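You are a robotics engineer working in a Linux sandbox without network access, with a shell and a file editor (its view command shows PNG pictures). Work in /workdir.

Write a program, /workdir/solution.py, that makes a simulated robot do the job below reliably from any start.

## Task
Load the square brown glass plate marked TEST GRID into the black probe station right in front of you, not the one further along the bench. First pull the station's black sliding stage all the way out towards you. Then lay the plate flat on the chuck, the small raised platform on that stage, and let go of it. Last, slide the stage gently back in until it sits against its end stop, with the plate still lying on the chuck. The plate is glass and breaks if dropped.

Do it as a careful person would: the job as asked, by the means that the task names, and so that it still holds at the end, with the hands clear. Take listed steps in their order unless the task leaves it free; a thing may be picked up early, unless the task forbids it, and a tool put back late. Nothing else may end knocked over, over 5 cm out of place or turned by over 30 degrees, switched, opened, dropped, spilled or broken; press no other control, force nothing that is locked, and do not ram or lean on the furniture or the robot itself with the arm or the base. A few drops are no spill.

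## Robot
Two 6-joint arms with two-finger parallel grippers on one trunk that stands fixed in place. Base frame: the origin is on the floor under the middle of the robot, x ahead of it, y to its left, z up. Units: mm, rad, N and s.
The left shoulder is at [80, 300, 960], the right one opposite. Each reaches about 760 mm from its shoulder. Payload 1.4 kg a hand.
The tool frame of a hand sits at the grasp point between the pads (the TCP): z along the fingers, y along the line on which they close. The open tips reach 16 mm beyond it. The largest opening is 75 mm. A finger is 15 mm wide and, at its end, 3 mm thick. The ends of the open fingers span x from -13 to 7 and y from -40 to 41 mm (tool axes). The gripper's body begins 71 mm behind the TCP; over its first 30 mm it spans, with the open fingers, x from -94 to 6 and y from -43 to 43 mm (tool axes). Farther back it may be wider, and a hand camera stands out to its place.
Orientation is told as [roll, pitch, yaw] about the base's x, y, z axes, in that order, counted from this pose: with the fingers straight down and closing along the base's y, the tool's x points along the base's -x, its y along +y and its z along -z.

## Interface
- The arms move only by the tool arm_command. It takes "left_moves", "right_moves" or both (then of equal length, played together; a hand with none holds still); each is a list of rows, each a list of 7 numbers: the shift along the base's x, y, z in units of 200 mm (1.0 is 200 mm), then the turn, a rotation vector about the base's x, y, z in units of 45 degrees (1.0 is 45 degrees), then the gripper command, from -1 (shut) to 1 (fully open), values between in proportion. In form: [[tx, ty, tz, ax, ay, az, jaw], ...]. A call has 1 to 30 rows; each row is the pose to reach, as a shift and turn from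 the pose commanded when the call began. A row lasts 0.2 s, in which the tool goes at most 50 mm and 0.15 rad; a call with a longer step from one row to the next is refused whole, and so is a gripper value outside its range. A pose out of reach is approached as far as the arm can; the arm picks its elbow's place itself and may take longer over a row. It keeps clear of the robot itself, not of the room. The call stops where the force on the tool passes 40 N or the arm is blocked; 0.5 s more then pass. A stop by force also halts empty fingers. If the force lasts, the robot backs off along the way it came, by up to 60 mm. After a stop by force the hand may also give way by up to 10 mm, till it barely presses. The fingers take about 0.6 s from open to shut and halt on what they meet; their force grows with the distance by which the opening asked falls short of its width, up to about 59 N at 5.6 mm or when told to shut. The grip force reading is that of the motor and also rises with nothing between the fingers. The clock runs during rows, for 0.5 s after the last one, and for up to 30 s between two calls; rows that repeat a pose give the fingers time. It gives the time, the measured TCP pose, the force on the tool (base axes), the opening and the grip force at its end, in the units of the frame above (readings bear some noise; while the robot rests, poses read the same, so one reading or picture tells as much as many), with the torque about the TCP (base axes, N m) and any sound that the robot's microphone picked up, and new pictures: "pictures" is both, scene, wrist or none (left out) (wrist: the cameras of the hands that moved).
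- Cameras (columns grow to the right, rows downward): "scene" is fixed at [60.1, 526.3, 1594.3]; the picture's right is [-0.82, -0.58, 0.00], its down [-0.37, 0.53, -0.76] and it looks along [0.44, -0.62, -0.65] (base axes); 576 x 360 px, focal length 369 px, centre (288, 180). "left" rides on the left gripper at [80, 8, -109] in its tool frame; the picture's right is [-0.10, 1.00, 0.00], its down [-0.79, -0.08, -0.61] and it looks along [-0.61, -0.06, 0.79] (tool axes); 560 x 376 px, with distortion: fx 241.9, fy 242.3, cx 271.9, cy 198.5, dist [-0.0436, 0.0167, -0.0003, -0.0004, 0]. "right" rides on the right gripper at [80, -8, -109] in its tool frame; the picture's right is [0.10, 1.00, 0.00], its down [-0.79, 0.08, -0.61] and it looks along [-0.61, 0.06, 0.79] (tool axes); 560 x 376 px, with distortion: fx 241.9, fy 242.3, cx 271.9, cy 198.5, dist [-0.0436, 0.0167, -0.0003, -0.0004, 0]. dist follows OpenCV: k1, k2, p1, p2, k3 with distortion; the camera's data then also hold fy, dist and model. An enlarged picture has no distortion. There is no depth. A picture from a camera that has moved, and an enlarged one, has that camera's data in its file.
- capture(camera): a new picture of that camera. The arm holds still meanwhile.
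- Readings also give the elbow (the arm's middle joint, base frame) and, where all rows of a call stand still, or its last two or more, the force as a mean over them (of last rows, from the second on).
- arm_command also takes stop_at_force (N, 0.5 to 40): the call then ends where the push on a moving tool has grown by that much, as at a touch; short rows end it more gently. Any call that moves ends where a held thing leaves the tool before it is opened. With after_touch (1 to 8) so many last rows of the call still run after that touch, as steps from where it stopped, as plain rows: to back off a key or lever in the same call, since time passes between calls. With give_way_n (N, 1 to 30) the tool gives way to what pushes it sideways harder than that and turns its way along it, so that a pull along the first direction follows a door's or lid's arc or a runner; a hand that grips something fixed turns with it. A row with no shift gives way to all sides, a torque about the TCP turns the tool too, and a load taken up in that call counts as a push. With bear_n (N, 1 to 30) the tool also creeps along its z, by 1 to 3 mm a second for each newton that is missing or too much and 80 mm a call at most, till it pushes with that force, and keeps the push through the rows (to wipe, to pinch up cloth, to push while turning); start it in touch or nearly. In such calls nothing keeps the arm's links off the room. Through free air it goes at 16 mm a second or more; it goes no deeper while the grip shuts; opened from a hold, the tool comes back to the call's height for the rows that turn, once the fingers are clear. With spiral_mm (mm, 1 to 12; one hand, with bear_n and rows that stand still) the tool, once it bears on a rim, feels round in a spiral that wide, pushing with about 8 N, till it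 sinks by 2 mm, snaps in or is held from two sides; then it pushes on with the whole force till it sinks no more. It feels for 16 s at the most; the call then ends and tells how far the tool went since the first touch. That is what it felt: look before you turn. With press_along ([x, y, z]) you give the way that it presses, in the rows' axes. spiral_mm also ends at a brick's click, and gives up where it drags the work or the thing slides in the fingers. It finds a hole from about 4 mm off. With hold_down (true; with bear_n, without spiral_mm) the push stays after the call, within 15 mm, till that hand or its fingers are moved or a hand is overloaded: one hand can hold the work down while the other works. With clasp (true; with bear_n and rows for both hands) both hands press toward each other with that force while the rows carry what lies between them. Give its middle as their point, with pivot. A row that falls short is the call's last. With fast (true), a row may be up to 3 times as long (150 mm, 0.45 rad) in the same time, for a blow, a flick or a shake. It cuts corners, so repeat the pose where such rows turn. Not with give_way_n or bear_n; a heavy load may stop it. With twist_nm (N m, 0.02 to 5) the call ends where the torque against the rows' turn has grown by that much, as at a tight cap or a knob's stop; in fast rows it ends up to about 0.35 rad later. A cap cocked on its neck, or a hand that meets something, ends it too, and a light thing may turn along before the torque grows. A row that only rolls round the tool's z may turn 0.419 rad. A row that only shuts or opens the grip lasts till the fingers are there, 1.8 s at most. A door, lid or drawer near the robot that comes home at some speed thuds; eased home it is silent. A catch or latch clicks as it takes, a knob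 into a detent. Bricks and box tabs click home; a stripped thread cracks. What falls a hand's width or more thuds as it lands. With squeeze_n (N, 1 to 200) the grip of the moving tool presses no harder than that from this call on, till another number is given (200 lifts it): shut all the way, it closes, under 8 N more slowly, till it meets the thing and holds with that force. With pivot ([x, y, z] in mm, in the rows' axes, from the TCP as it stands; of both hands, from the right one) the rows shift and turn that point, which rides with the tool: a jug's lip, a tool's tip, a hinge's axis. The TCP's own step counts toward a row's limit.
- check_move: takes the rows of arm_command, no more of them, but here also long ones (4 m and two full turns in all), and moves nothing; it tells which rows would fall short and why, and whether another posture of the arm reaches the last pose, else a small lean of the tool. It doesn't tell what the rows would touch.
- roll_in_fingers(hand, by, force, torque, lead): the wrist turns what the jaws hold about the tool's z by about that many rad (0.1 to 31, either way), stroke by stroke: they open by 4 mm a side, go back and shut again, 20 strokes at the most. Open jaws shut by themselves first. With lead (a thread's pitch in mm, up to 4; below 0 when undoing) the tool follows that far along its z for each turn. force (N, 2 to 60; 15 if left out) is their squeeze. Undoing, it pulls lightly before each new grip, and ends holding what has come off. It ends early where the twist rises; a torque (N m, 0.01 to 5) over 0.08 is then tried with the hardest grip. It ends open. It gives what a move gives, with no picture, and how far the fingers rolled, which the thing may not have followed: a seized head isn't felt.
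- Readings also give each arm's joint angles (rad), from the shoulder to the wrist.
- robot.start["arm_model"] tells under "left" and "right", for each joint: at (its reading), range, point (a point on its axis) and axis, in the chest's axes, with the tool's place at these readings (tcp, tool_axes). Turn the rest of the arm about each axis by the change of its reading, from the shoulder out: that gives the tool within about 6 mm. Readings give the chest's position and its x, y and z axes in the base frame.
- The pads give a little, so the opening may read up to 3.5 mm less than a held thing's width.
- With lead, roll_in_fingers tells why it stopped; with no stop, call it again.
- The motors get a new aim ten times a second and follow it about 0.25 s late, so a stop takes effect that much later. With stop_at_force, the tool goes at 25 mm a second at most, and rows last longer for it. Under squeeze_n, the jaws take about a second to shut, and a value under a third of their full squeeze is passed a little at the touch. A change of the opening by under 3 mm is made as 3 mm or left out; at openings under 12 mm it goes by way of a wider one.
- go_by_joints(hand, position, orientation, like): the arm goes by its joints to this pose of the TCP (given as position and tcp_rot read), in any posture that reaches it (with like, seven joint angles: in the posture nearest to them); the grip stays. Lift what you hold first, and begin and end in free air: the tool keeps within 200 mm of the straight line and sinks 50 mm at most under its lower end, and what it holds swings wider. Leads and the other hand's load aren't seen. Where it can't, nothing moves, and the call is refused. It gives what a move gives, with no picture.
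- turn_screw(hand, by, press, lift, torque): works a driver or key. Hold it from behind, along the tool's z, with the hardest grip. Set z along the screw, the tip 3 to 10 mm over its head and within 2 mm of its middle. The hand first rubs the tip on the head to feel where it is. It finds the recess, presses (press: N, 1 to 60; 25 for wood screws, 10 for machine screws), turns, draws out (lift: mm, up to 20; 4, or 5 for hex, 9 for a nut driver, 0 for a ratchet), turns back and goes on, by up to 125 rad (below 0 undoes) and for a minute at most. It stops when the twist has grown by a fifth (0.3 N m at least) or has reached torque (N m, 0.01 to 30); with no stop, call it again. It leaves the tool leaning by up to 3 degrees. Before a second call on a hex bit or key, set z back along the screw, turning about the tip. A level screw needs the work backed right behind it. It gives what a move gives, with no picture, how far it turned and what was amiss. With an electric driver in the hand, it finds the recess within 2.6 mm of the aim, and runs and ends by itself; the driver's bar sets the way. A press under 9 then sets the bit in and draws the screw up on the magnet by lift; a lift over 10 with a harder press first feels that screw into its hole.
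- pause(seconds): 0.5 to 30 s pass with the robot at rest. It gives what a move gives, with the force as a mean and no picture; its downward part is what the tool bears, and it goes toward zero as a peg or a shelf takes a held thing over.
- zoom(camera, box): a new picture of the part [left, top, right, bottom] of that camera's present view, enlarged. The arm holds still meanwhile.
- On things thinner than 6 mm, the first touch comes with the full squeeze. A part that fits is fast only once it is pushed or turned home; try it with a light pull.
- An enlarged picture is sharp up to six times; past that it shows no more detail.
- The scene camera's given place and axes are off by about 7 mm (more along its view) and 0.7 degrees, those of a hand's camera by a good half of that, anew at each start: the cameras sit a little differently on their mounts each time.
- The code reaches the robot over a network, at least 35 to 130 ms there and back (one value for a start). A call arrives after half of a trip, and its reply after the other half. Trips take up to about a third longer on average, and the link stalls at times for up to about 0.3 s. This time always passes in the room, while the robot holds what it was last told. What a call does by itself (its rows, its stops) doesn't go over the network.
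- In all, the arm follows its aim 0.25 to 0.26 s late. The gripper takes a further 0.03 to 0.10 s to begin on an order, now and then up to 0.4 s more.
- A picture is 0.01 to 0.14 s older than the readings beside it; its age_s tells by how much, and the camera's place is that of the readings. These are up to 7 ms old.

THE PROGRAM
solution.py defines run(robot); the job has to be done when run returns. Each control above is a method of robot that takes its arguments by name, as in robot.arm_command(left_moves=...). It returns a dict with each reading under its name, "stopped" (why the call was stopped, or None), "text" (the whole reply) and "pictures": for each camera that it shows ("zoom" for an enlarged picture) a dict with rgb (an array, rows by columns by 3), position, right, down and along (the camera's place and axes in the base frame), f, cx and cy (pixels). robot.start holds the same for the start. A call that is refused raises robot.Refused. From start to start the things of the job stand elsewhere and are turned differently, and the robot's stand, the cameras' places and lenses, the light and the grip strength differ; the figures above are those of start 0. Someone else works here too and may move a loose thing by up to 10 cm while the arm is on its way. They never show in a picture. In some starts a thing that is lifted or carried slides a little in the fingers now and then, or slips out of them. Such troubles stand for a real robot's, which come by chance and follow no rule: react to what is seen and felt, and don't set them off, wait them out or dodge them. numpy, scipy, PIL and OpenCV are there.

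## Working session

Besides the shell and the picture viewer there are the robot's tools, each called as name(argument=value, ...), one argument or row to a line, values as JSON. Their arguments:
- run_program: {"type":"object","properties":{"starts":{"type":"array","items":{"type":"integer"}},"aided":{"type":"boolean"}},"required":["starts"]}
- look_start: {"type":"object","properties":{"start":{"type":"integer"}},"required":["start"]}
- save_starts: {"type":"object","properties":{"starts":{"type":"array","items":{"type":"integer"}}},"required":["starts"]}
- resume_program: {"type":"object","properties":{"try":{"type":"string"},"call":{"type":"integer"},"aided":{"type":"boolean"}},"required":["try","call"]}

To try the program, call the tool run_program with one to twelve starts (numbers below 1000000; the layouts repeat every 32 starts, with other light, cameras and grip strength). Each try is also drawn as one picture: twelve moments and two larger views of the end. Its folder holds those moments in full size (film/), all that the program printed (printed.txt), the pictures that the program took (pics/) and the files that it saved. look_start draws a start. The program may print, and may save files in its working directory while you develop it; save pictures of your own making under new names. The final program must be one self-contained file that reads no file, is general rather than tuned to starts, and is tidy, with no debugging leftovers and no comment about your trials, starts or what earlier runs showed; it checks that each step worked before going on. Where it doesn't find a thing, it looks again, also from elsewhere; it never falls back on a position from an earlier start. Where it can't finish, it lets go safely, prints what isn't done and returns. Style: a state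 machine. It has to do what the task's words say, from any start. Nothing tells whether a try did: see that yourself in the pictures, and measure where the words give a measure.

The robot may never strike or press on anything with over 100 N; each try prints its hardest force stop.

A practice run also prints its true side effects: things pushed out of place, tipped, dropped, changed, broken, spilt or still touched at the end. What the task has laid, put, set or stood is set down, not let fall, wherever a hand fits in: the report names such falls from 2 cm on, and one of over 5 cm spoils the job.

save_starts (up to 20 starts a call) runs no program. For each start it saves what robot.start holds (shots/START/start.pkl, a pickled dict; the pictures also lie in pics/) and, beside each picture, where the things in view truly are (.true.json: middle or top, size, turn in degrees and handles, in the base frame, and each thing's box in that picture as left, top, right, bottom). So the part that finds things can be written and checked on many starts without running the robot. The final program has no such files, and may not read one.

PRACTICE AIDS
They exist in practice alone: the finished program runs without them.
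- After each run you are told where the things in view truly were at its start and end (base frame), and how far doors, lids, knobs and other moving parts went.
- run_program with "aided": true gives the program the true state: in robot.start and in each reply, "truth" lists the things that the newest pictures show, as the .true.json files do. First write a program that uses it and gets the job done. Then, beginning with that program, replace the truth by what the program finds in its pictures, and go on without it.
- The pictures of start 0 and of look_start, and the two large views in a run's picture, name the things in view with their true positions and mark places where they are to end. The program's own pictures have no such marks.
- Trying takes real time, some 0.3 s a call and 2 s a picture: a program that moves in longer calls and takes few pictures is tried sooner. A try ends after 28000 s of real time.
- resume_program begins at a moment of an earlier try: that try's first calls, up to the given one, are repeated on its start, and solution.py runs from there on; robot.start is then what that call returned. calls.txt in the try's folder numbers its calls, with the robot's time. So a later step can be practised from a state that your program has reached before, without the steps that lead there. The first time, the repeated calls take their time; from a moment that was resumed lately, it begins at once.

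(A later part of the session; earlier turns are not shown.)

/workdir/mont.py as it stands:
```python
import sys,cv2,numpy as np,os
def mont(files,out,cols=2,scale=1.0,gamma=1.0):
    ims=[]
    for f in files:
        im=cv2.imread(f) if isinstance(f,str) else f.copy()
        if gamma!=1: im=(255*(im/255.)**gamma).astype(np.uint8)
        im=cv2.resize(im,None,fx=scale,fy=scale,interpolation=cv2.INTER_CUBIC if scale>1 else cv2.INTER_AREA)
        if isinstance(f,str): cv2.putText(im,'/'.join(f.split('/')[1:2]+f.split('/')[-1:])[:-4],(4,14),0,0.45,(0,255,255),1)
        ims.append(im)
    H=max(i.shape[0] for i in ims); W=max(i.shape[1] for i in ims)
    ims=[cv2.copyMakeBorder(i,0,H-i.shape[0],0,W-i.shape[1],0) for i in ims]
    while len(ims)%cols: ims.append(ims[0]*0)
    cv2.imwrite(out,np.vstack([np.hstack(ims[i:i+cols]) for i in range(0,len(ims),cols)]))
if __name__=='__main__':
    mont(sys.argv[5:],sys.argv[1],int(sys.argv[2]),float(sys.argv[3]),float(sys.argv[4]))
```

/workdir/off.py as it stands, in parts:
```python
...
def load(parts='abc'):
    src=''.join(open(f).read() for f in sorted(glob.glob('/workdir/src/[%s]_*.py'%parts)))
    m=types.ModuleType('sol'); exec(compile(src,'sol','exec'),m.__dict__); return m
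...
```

run_program(
  starts=[0,4],
  aided=true,
)

```text
start 0: the program ran to its end; ended at 68 s after 79 calls; force stops 0; side effects: none; picture: runs/008_start0/film.png
truly, at the start (base frame, mm): probe station 2 stage middle [759.0, 40.0, 1009.0], slid to 0.0 (shut 0.0, open 190.0); photomask middle [523.0, -277.0, 901.0], turned 50.0 degrees; probe station 2 chuck top [760.0, 40.0, 1105.0], turned -90.0 degrees; breakdown tester lead middle [511.0, 217.0, 918.0]; breakdown tester range knob middle [563.0, 350.0, 947.0], turned to 0.0 degrees (shut 0.0, open 180.0); breakdown tester run button middle [570.0, 398.0, 952.0], slid to -0.0 (shut 0.0, open 4.0); ohmmeter range knob middle [568.0, 350.0, 1047.0], turned to 0.0 degrees (shut 0.0, open 180.0); ohmmeter run button middle [575.0, 398.0, 1052.0], slid to -0.0 (shut 0.0, open 4.0); probe station 2 ring light switch middle [557.0, -87.0, 977.0], turned to -0.0 degrees (shut 0.0, open 50.0); ohmmeter power switch middle [567.0, 542.0, 1044.0], turned to -0.0 degrees (shut 0.0, open 50.0); breakdown tester middle [710.0, 410.0, 950.0], turned -90.0 degrees; ohmmeter middle [715.0, 410.0, 1050.0], turned -90.0 degrees; lab stool middle [570.0, -130.0, 333.0], turned -110.0 degrees
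truly, at the end (base frame, mm): probe station 2 stage middle [759.0, 40.0, 1009.0], slid to 0.0 (shut 0.0, open 190.0); photomask middle [523.0, -277.0, 901.0], turned 50.0 degrees; probe station 2 chuck top [760.0, 40.0, 1105.0], turned -90.0 degrees; ohmmeter range knob middle [568.0, 350.0, 1047.0], turned to 0.0 degrees (shut 0.0, open 180.0); ohmmeter lead middle [528.0, 248.0, 981.0]; ohmmeter run button middle [575.0, 398.0, 1052.0], slid to -0.0 (shut 0.0, open 4.0); probe station 2 ring light switch middle [557.0, -87.0, 977.0], turned to -0.0 degrees (shut 0.0, open 50.0); breakdown tester range knob middle [563.0, 350.0, 947.0], turned to 0.0 degrees (shut 0.0, open 180.0); breakdown tester lead middle [511.0, 217.0, 918.0]; breakdown tester run button middle [570.0, 398.0, 952.0], slid to -0.0 (shut 0.0, open 4.0); probe station 2 vacuum switch middle [557.0, 165.0, 977.0], turned to -0.0 degrees (shut 0.0, open 50.0); ohmmeter power switch middle [567.0, 542.0, 1044.0], turned to -0.0 degrees (shut 0.0, open 50.0); probe station 2 probe lift lever middle [785.0, 33.0, 1158.0], turned to 36.0 degrees (shut 0.0, open 36.0); ohmmeter middle [715.0, 410.0, 1050.0], turned -90.0 degrees; breakdown tester middle [710.0, 410.0, 950.0], turned -90.0 degrees
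truly, parts that move: probe station 2 stage slides from 0 (shut) to 190 (open) mm: 0 at the start, 0 to 0 on the way, 0 at the end; breakdown tester range knob turns from 0 (shut) to 180 (open) degrees: 0 at the start, 0 to 0 on the way, 0 at the end; breakdown tester run button slides from 0 (shut) to 4 (open) mm: -0 at the start, -0 to -0 on the way, -0 at the end; ohmmeter range knob turns from 0 (shut) to 180 (open) degrees: 0 at the start, 0 to 0 on the way, 0 at the end; ohmmeter run button slides from 0 (shut) to 4 (open) mm: -0 at the start, -0 to -0 on the way, -0 at the end; probe station 2 ring light switch turns from 0 (shut) to 50 (open) degrees: -0 at the start, -0 to -0 on the way, -0 at the end; ohmmeter power switch turns from 0 (shut) to 50 (open) degrees: -0 at the start, -0 to -0 on the way, -0 at the end; probe station 2 vacuum switch turns from 0 (shut) to 50 (open) degrees: -0 at the start, -0 to -0 on the way, -0 at the end

start 4: the program ran to its end; ended at 65 s after 79 calls; force stops 0; side effects: none; picture: runs/008_start4/film.png
truly, at the start (base frame, mm): probe station 2 stage middle [809.0, 40.0, 1009.0], slid to 0.0 (shut 0.0, open 190.0); photomask middle [625.0, -313.0, 901.0], turned 57.0 degrees; probe station 2 chuck top [810.0, 40.0, 1105.0], turned -90.0 degrees; breakdown tester lead middle [561.0, 217.0, 918.0]; ohmmeter lead middle [578.0, 248.0, 981.0]; probe station 2 vacuum switch middle [607.0, 165.0, 977.0], turned to -0.0 degrees (shut 0.0, open 50.0); probe station 2 ring light switch middle [607.0, -87.0, 977.0], turned to -0.0 degrees (shut 0.0, open 50.0); breakdown tester middle [760.0, 410.0, 950.0], turned -90.0 degrees; ohmmeter middle [765.0, 410.0, 1050.0], turned -90.0 degrees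; lab stool middle [620.0, -130.0, 333.0], turned -110.0 degrees
truly, at the end (base frame, mm): probe station 2 stage middle [809.0, 40.0, 1009.0], slid to 0.0 (shut 0.0, open 190.0); photomask middle [625.0, -313.0, 901.0], turned 57.0 degrees; probe station 2 chuck top [810.0, 40.0, 1105.0], turned -90.0 degrees; ohmmeter lead middle [578.0, 248.0, 981.0]; ohmmeter range knob middle [618.0, 350.0, 1047.0], turned to 0.0 degrees (shut 0.0, open 180.0); probe station 2 ring light switch middle [607.0, -87.0, 977.0], turned to -0.0 degrees (shut 0.0, open 50.0); breakdown tester lead middle [561.0, 217.0, 918.0]; breakdown tester range knob middle [613.0, 350.0, 947.0], turned to 0.0 degrees (shut 0.0, open 180.0); probe station 2 vacuum switch middle [607.0, 165.0, 977.0], turned to -0.0 degrees (shut 0.0, open 50.0); probe station 2 probe lift lever middle [835.0, 33.0, 1158.0], turned to 36.0 degrees (shut 0.0, open 36.0)
truly, parts that move: probe station 2 stage slides from 0 (shut) to 190 (open) mm: 0 at the start, 0 to 0 on the way, 0 at the end; probe station 2 vacuum switch turns from 0 (shut) to 50 (open) degrees: -0 at the start, -0 to -0 on the way, -0 at the end; probe station 2 ring light switch turns from 0 (shut) to 50 (open) degrees: -0 at the start, -0 to -0 on the way, -0 at the end; ohmmeter range knob turns from 0 (shut) to 180 (open) degrees: 0 at the start, 0 to 0 on the way, 0 at the end; ohmmeter run button slides from 0 (shut) to 4 (open) mm: -0 at the start, -0 to -0 on the way, -0 at the end; probe station 2 probe lift lever turns from 0 (shut) to 36 (open) degrees: 36 at the start, 36 to 36 on the way, 36 at the end; breakdown tester range knob turns from 0 (shut) to 180 (open) degrees: 0 at the start, 0 to 0 on the way, 0 at the end
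```

```bash
cd /workdir; cat runs/008_start0/notes.txt; cat runs/008_start4/notes.txt | head -30; cat > vw.py <<'EOF'
import pickle,sys,cv2,numpy as np
from mont import mont
def views(run): return pickle.load(open(f'/workdir/runs/{run}/log.pkl','rb'))['views']
if __name__=='__main__':
    V=views(sys.argv[1]); idx=[int(i) for i in sys.argv[5:]]
    ims=[]
    for i in idx:
        im=V[i]['rgb'][...,::-1].copy(); im=(255*(im/255.)**float(sys.argv[4])).astype(np.uint8); cv2.putText(im,str(i),(4,14),0,0.5,(0,255,255),1); ims.append(im)
    mont(ims,'v/m.png',int(sys.argv[2]),float(sys.argv[3]))
    print(len(V),[(i,v['name'],v['rgb'].shape[:2],int(v['focal'][0])) for i,v in enumerate(V)] if len(idx)==1 else '')
EOF
python3 vw.py 008_start0 2 1 0.6 0
```

```text
[array([ 527.5, -275. ,  902. ]), array([650., -75., 902.]), array([ 737.5, -517.5,  902. ])]
right plate [ 524.7 -280.3  897.3] 49.4 cost 0.1 worst 0.2
right plate [ 527.9 -279.3  898.8] 49.4 cost 1.1 worst 0.7
right plate [ 524.5 -278.8  902.1] 49.6 cost 3.0 worst 1.0
right plate [ 522.2 -277.7  903.6] 49.8 cost 5.5 worst 1.2
right plate [ 522.1 -277.9  903.7] 49.8 cost 7.3 worst 1.2
scene plate [ 522.3 -279.4  903.7] 49.6 cost 10.5 worst 1.2
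left plate [ 522.2 -280.   903.4] 49.5 cost 14.3 worst 1.2
left plate [ 522.  -279.7  903.8] 49.6 cost 19.3 worst 1.3
left plate [ 522.7 -279.9  903.3] 49.6 cost 26.2 worst 1.3
left plate [ 522.3 -279.6  904.8] 49.6 cost 34.7 worst 1.9
left [ 0.6  3.5 -3. ] [-0.2 -0.2 -0.2 -0.8  0.  -0.1  0.9 -3.   0.1]
right [ 0.2  5.1 -2.9] [ 0.2 -0.1 -0.1 -0.2 -0.3  0.   0.5  0.2 -1. ]
scene [-3.9  4.3 -4.2] [ 0.5 -0.2  0.4]
-20 0 [-1.   0.7 -0.5] [-0.1 -0.5  0. ] [2.3 0.5 2.1]
-20 1 [-0.2  0.6  0.2] [-0.1 -0.1  0.1] [2.7 0.  3.7]
-20 2 [ 0.4 -0.6 -0.3] [ 0.1  0.2 -0.1] [ 1.6 -0.1  3.6]
-20 3 [ 0.3  0.  -0.7] [ 0.   0.4 -0. ] [2.2 0.4 3.5]
-20 4 [ 0.4 -0.1  0.3] [ 0.   0.1 -0. ] [-0.1  0.7  0.5]
20 0 [-1.   0.2  2.6] [ 0.2  0.5 -0.2] [-2.6 -0.3 -2.8]
20 1 [ 0.7  0.2 -0.7] [-0.1 -0.5  0.2] [-1.4 -1.2 -2.8]
20 2 [ 0.2  0.3 -0.8] [-0.  -0.4  0.1] [-1.  -0.4 -1.6]
20 3 [-1.1 -0.  -1.2] [ 0.1  0.1 -0.1] [1.1 0.3 2.5]
20 4 [-0.6 -1.   1.9] [-0.3 -0.1 -0.1] [-1.1 -0.1 -1.5]
0 0 [-2.  -0.6 -1.7] [-0.1 -0.1 -0. ] [2.8 1.  2.8]
0 1 [0.7 0.4 0.9] [-0.2 -0.2  0. ] [1.7 1.6 2.5]
0 2 [ 0.7 -0.1  0.9] [-0.2 -0.2  0. ] [0.8 0.9 1.2]
0 3 [-0.3  0.1 -0.3] [ 0.1  0.4 -0. ] [1.8 0.6 2.4]
0 4 [-0.3 -0.7  0.4] [ 0.   0.2 -0.1] [ 0.  -0.6  0.1]
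[array([ 615. , -322.5,  902. ]), array([ 440. , -107.5,  902. ]), array([692.5, -90. , 902. ])]
right plate [ 633.1 -322.5  905.7] 54.5 cost 0.4 worst 0.6
right plate [ 632.6 -311.1  902.6] 57.1 cost 2.1 worst 0.7
right plate [ 632.2 -307.9  900.8] 57.4 cost 10.2 worst 1.7
right plate [ 631.2 -306.6  900.4] 57.6 cost 17.4 worst 1.9
right plate [ 630.8 -307.5  899.6] 57.6 cost 37.2 worst 3.1
scene plate [ 631.4 -314.4  898.2] 56.9 cost 47.8 worst 3.1
left plate [ 631.1 -316.2  899.3] 56.7 cost 53.2 worst 3.1
left plate [ 630.7 -316.3  899.9] 56.7 cost 56.4 worst 3.1
left plate [ 631.3 -317.   900.1] 56.6 cost 64.6 worst 3.2
left plate [ 630.6 -315.   901. ] 56.8 cost 77.0 worst 3.2
left [ 1.2  0.1 -5.1] [-0.3  0.1  0.  -0.8  0.   0.6 -0.9 -2.5  1.4]
right [ 0.  -4.3 -2.2] [-0.2 -0.  -0.1 -0.8 -0.2  0.  -0.9 -1.8 -2.4]
scene [ -2.1  -4.4 -17.5] [-0.1 -0.   0.6]
-20 0 [-1.1 -1.  -0.6] [-0.1 -0.2  0.1] [2.3 0.5 2.4]
-20 1 [-0.2 -0.4  0.2] [-0.1 -0.2  0.2] [1.7 0.6 2.1]
-20 2 [ 0.3  0.9 -0.2] [-0.2  0.2 -0.1] [2.7 1.7 2.8]
-20 3 [ 0.3  0.8 -0.1] [-0.2  0.2 -0.1] [1.5 1.  2.2]
-20 4 [0.3 0.3 0.1] [ 0.2  0.1 -0.1] [0.3 0.3 1.6]
20 0 [0.6 0.7 1.8] [ 0.5  0.1 -0.3] [-2.6 -0.8 -5.1]
20 1 [-0.4 -0.8  0.2] [-0.  -0.4  0.3] [-3.4 -0.9 -5.9]
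20 2 [-0.3  0.  -0.2] [-0.2 -0.2  0.2] [0.2 1.3 0.5]
20 3 [-0.3 -0.2 -0.3] [-0.2 -0.2  0.2] [-0.6 -0.6  0.8]
20 4 [-1.2 -0.6 -1.1] [-0.1  0.2 -0.4] [2.2 1.2 2.6]
0 0 [-0.6  0.   0.1] [-0.1 -0.4  0.1] [2.2 0.9 3. ]
0 1 [ 0.   0.1 -0. ] [-0.  -0.1  0.2] [1.7 1.1 0.9]
0 2 [ 0.4  0.2 -1.2] [ 0.   0.4 -0.2] [2.4 0.6 3.1]
0 3 [ 0.3  0.  -0.7] [-0.   0.3 -0.2] [1.5 0.3 2.5]
0 4 [ 0.4  0.6 -0.1] [0.2 0.2 0.3] [-1.6 -0.6  0.2]
32 [(0, 'right', (376, 560), 241), (1, 'right', (376, 560), 241), (2, 'right', (376, 560), 241), (3, 'right', (376, 560), 241), (4, 'right', (376, 560), 241), (5, 'left', (376, 560), 241), (6, 'left', (375, 560), 1050), (7, 'left', (375, 560), 1058), (8, 'left', (375, 560), 306), (9, 'left', (376, 560), 241), (10, 'left', (375, 560), 1015), (11, 'left', (375, 560), 1212), (12, 'left', (375, 560), 350), (13, 'left', (376, 560), 241), (14, 'left', (375, 560), 1089), (15, 'left', (375, 560), 1120), (16, 'left', (375, 560), 454), (17, 'left', (376, 560), 241), (18, 'left', (375, 560), 1091), (19, 'left', (375, 560), 913), (20, 'left', (375, 560), 375), (21, 'scene', (360, 576), 368), (22, 'scene', (360, 576), 861), (23, 'scene', (360, 576), 2106), (24, 'right', (376, 560), 241), (25, 'right', (375, 560), 1116), (26, 'right', (375, 560), 1281), (27, 'right', (375, 560), 538), (28, 'right', (376, 560), 241), (29, 'right', (375, 560), 1102), (30, 'right', (375, 560), 1168), (31, 'right', (375, 560), 509)]
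```

```bash
cd /workdir; python3 vw.py 008_start0 2 1.5 0.55 8 12 16 20 27 31; cp v/m.png v/m1.png; python3 vw.py 008_start0 3 1 0.6 6 10 14 18 25 29 7 11 15 19 26 30
```

```text
32 
32 
```

View /workdir/v/m1.png

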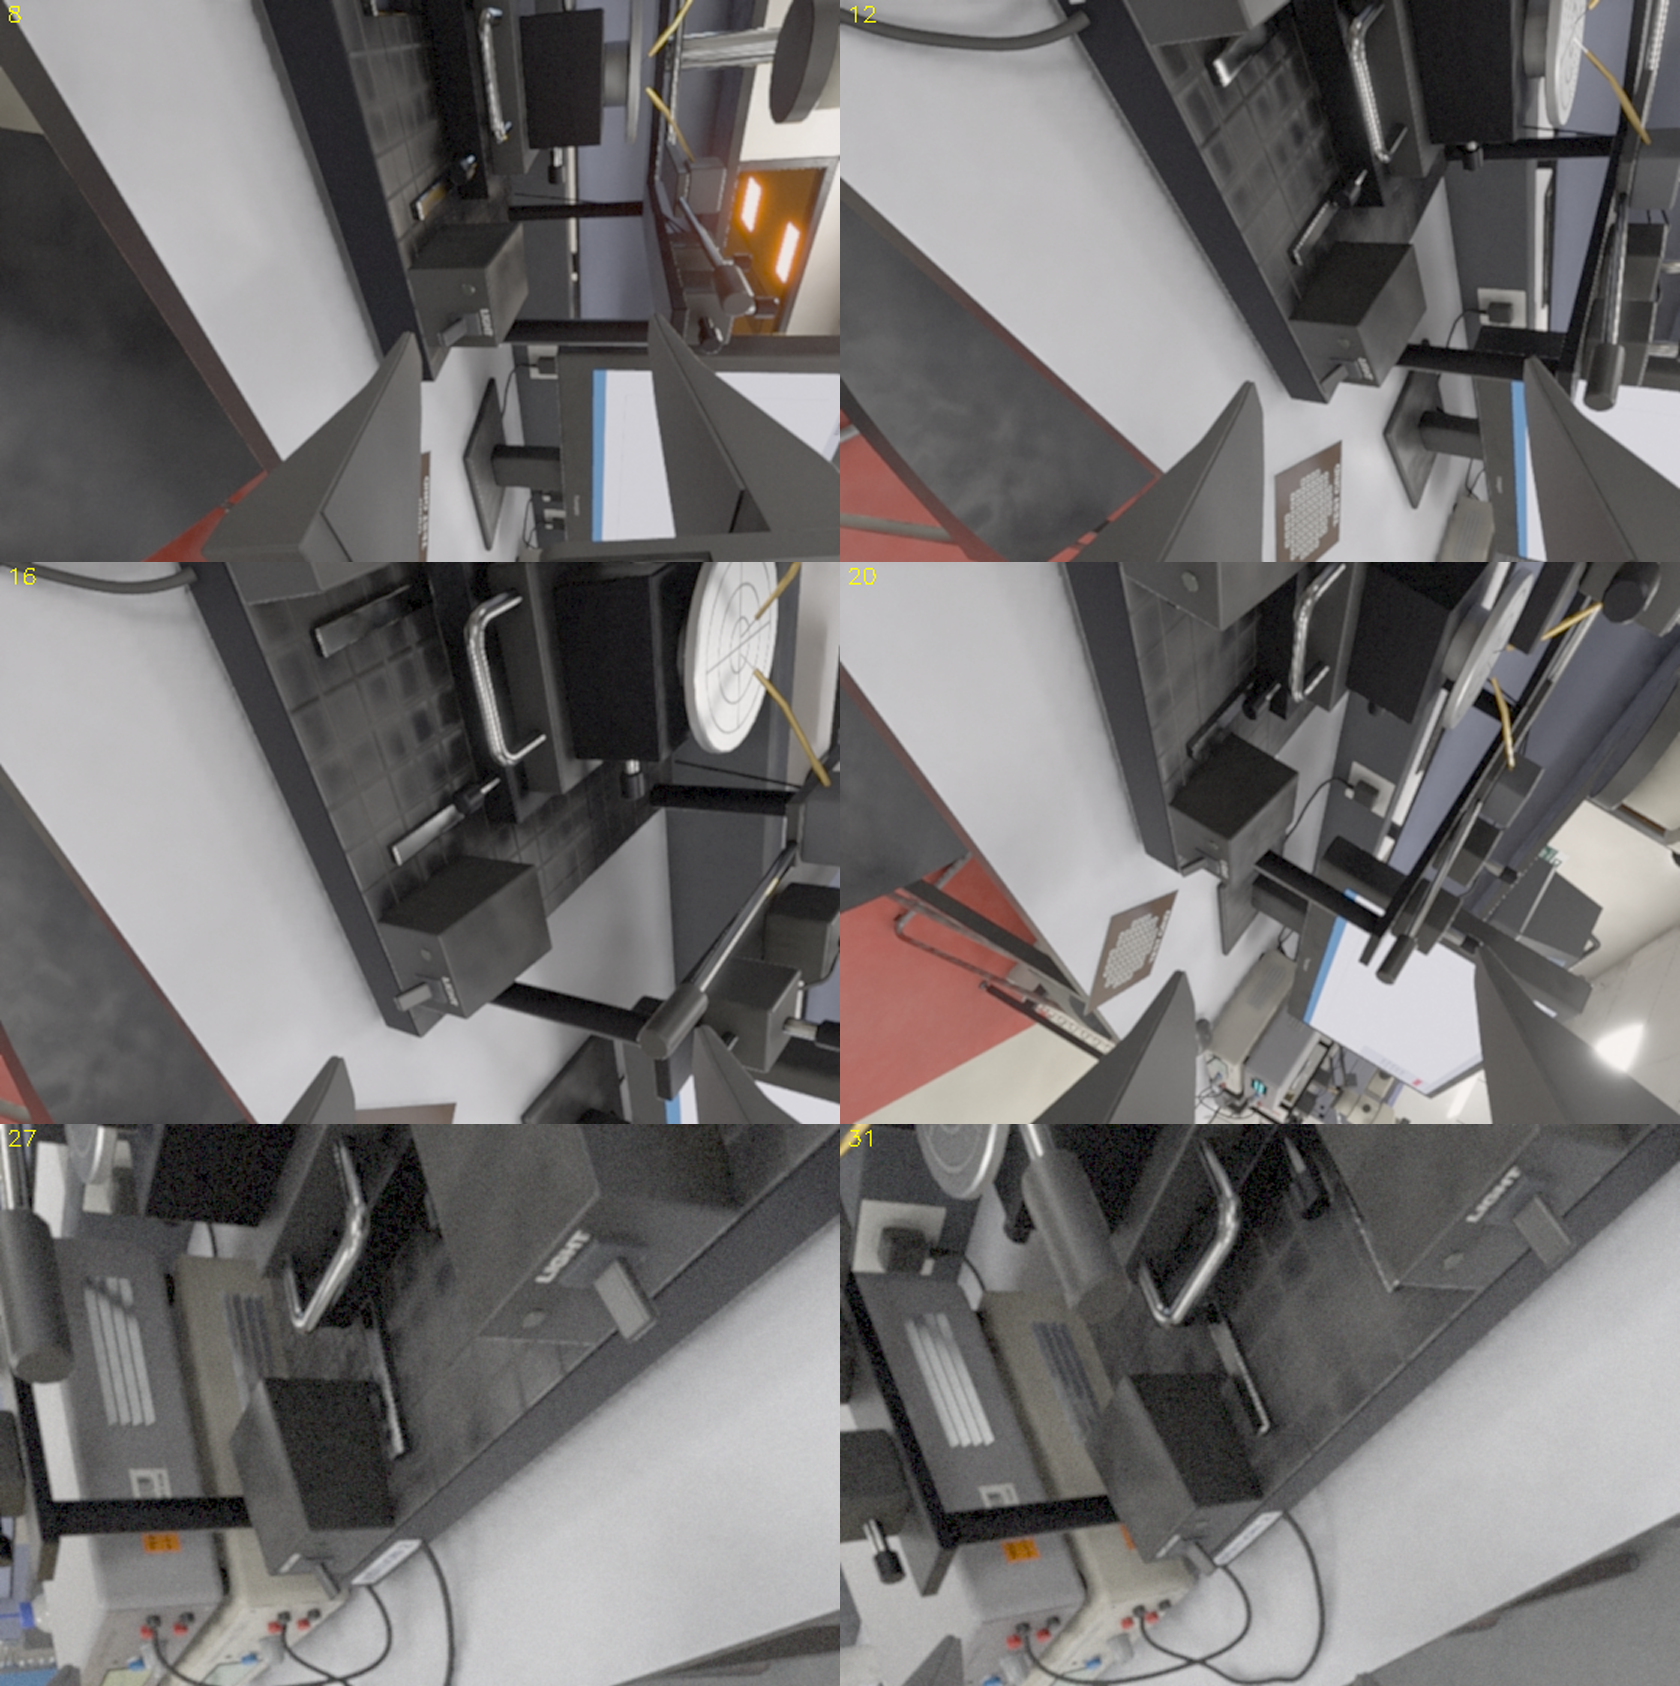

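View /workdir/v/m.png

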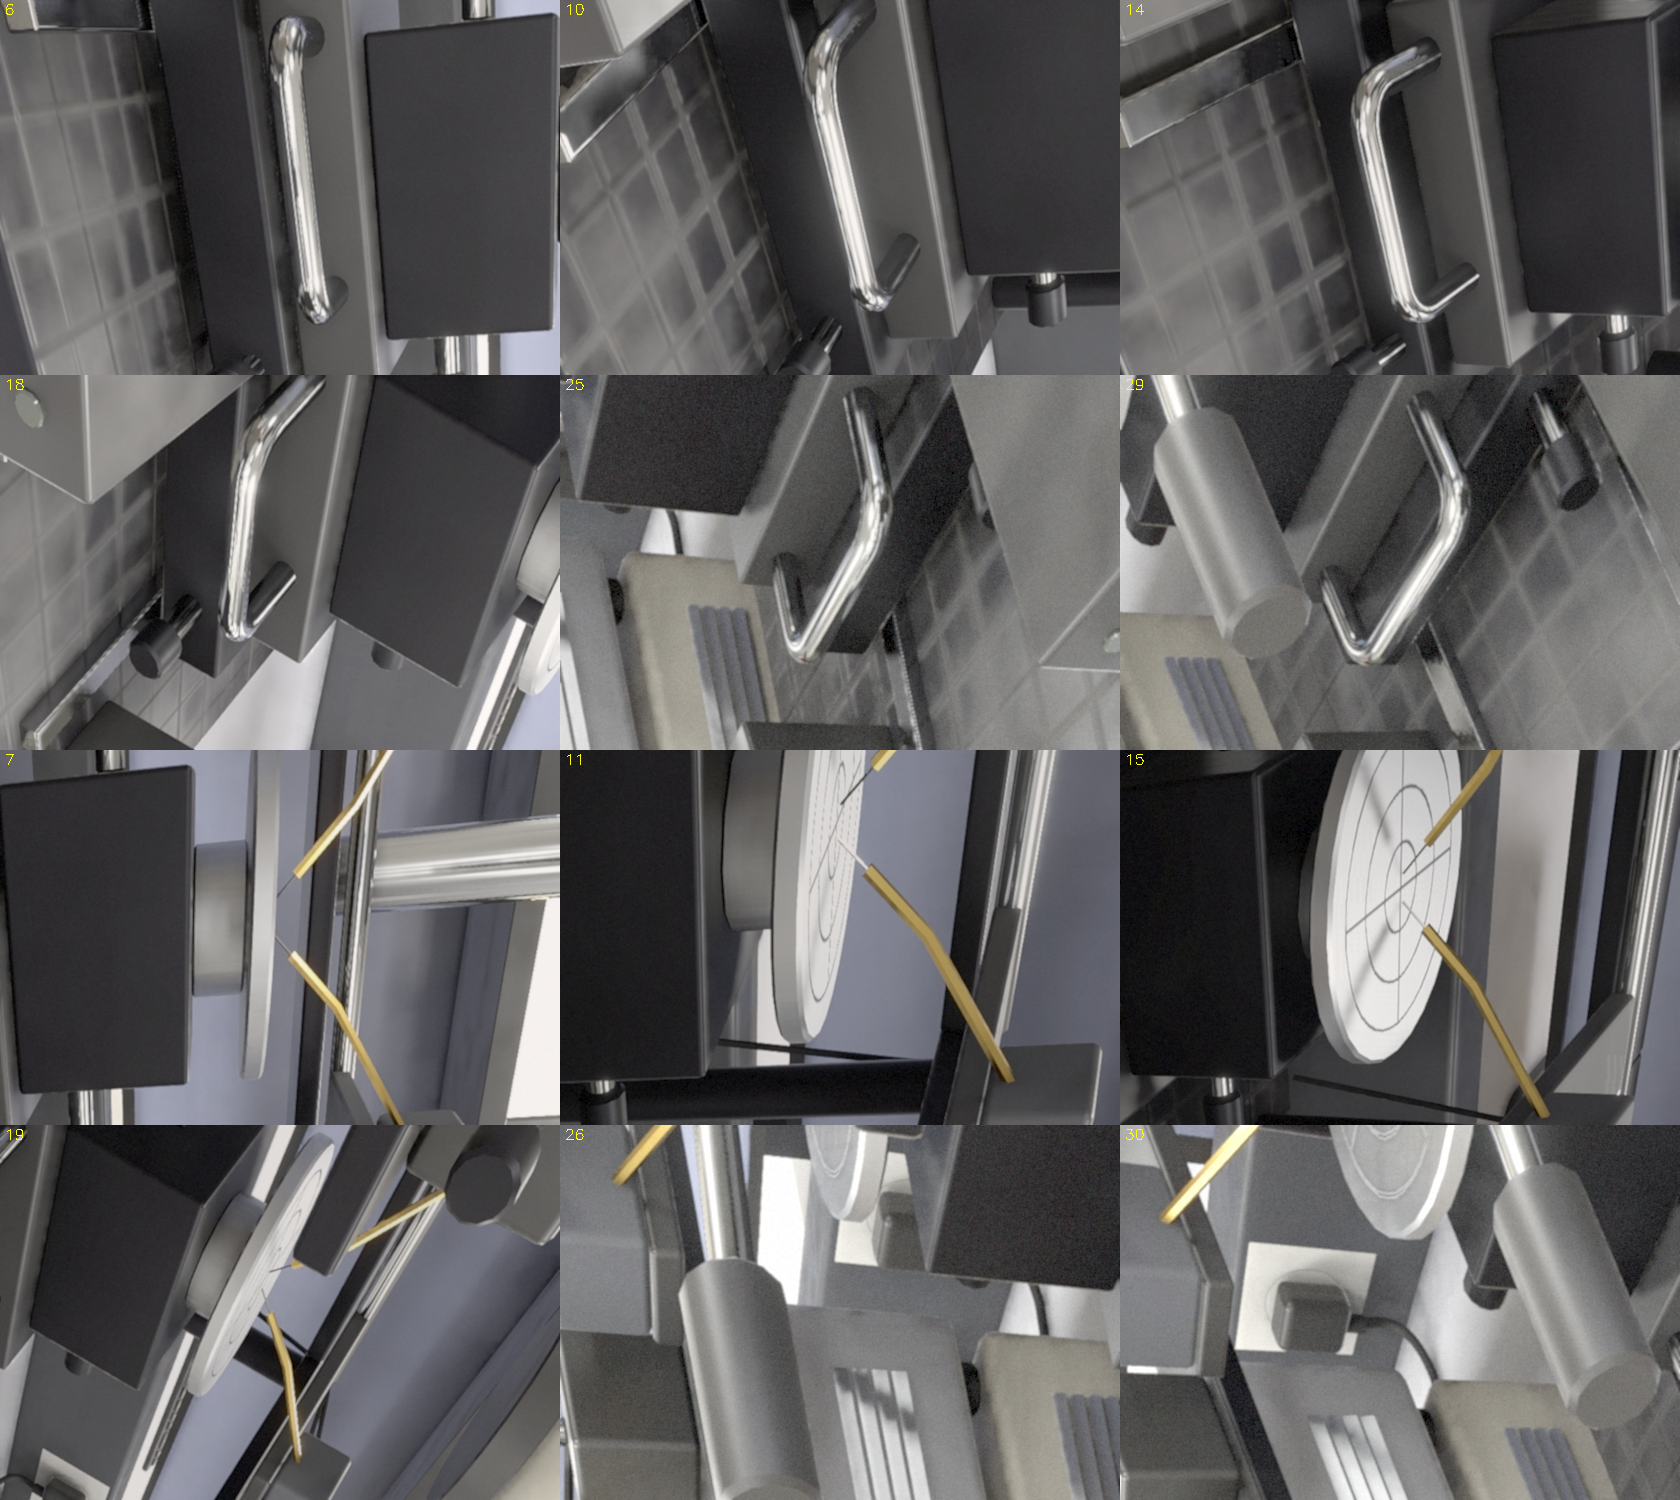

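```bash
cd /workdir; cat > rect.py <<'EOF'
import numpy as np, cv2
from vw import views
from mont import mont
def proj(v,P):
    T=np.linalg.inv(v['pose']); c=np.asarray(P,float)@T[:3,:3].T+T[:3,3]
    x=c[...,:2]/np.maximum(c[...,2:],1e-3); r2=np.minimum((x*x).sum(-1,keepdims=True),4)
    return x*(1+v['radial'][0]*r2+v['radial'][1]*r2*r2)*v['focal']+v['centre']
def rect(v,O,axis,val,ra,rb,s=2.0,gamma=0.55,tick=20):
    # axis 0: front view (columns -y, rows -z); axis 2: top view (columns -y, rows -x); axis 1: side (columns x, rows -z)
    a=np.arange(ra[1],ra[0],-1/s) if axis!=1 else np.arange(ra[0],ra[1],1/s); b=np.arange(rb[1],rb[0],-1/s)
    A,B=np.meshgrid(a,b); C=np.full_like(A,val)
    P=np.dstack({0:[C,A,B],2:[B,A,C],1:[A,C,B]}[axis])+O
    u=np.clip(proj(v,P),-9,9999).astype(np.float32)
    im=cv2.remap(v['rgb'][...,::-1].copy(),u[...,0],u[...,1],cv2.INTER_CUBIC)
    im=(255*(im/255.)**gamma).astype(np.uint8)
    for t in range(-400,400,tick):
        i=np.argmin(abs(a-t))
        if abs(a[i]-t)<1:
            cv2.putText(im,str(t),(i-10,10),0,0.3,(0,255,255),1)
            for t2 in range(-400,400,tick):
                j=np.argmin(abs(b-t2))
                if abs(b[j]-t2)<1: im[max(j-1,0):j+1,max(i-1,0):i+1]=(0,255,255)
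        j=np.argmin(abs(b-t))
        if abs(b[j]-t)<1: cv2.putText(im,str(t),(0,j+3),0,0.3,(0,255,255),1)
    return im
EOF
cat > t10.py <<'EOF'
from rect import *
V=views('008_start0'); O=np.array([760,40,1105.])
ims=[rect(V[i],O,0,-190,(-200,200),(-220,-60),2) for i in (12,16,20,27,31,22)]
mont(ims,'v/m.png',2)
EOF
python3 t10.py
```

```text
(no output)
```

View /workdir/v/m.png

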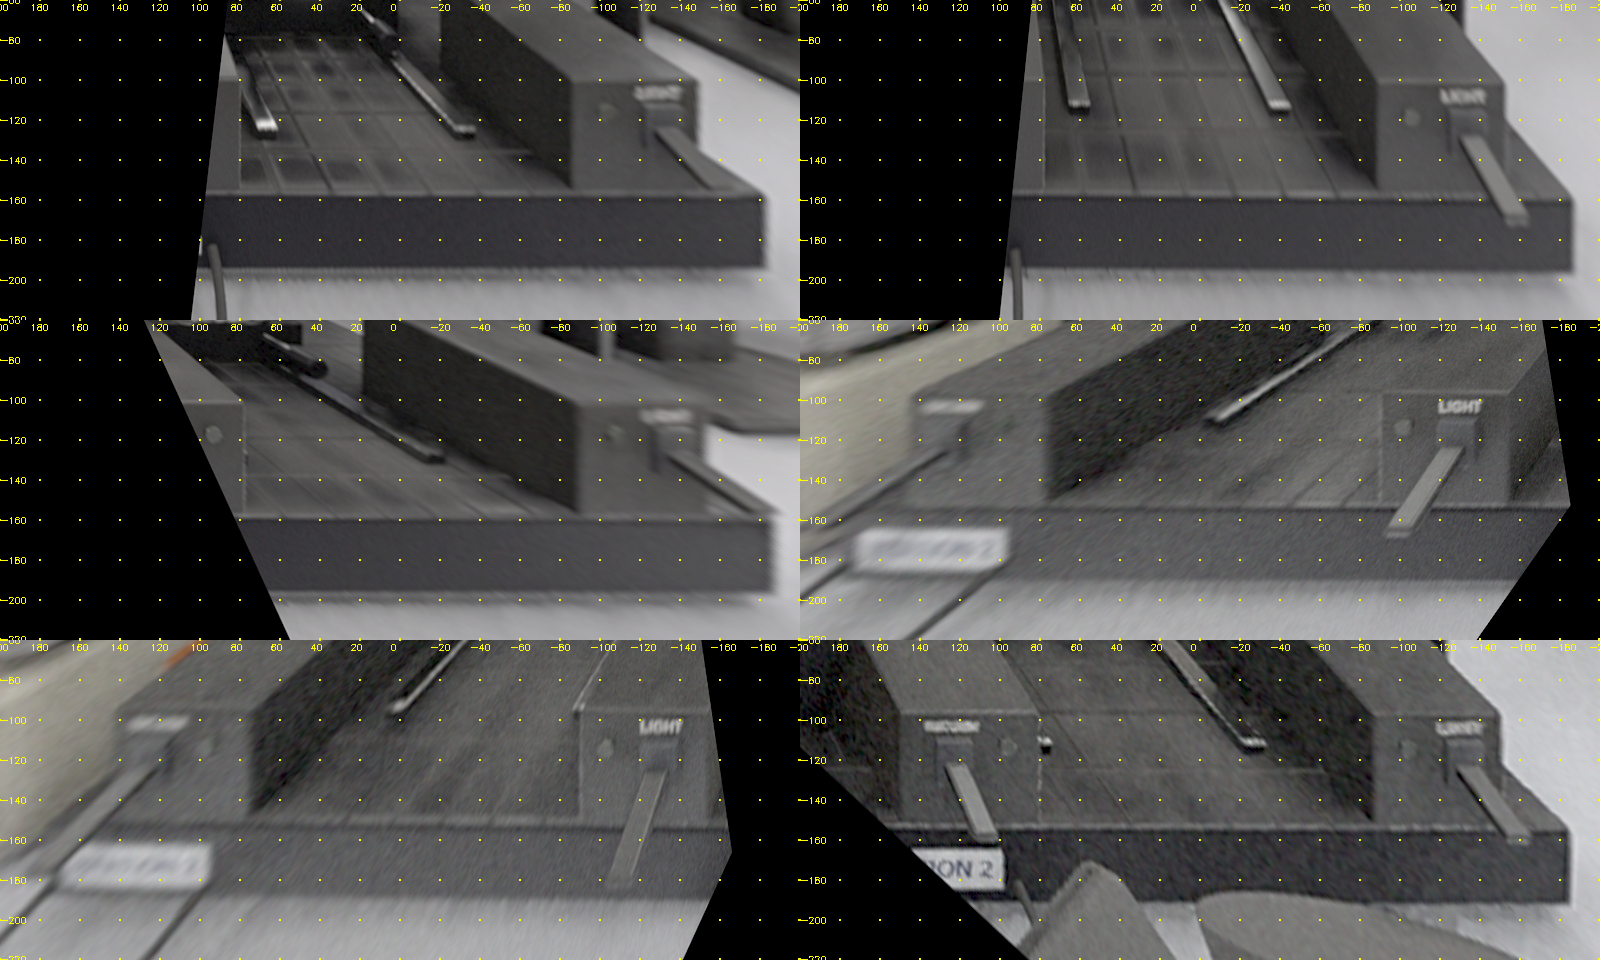

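```bash
cd /workdir; cat > t10.py <<'EOF'
from rect import *
V=views('008_start0'); O=np.array([760,40,1105.])
ims=[rect(V[i],O,2,-103,(-170,100),(-210,-30),2) for i in (12,16,20,27,31,22)]
ims+=[rect(V[i],O,2,z,(-250,290),(-260,100),1,tick=40) for i,z in ((13,25),(21,25),(22,25),(17,25),(24,25),(28,25))]
mont(ims,'v/m.png',3)
EOF
python3 t10.py; python3 vw.py 008_start0 2 1.5 0.6 13 22 28 5 >/dev/null; cp v/m.png v/m1.png; python3 t10.py
```

```text
(no output)
```

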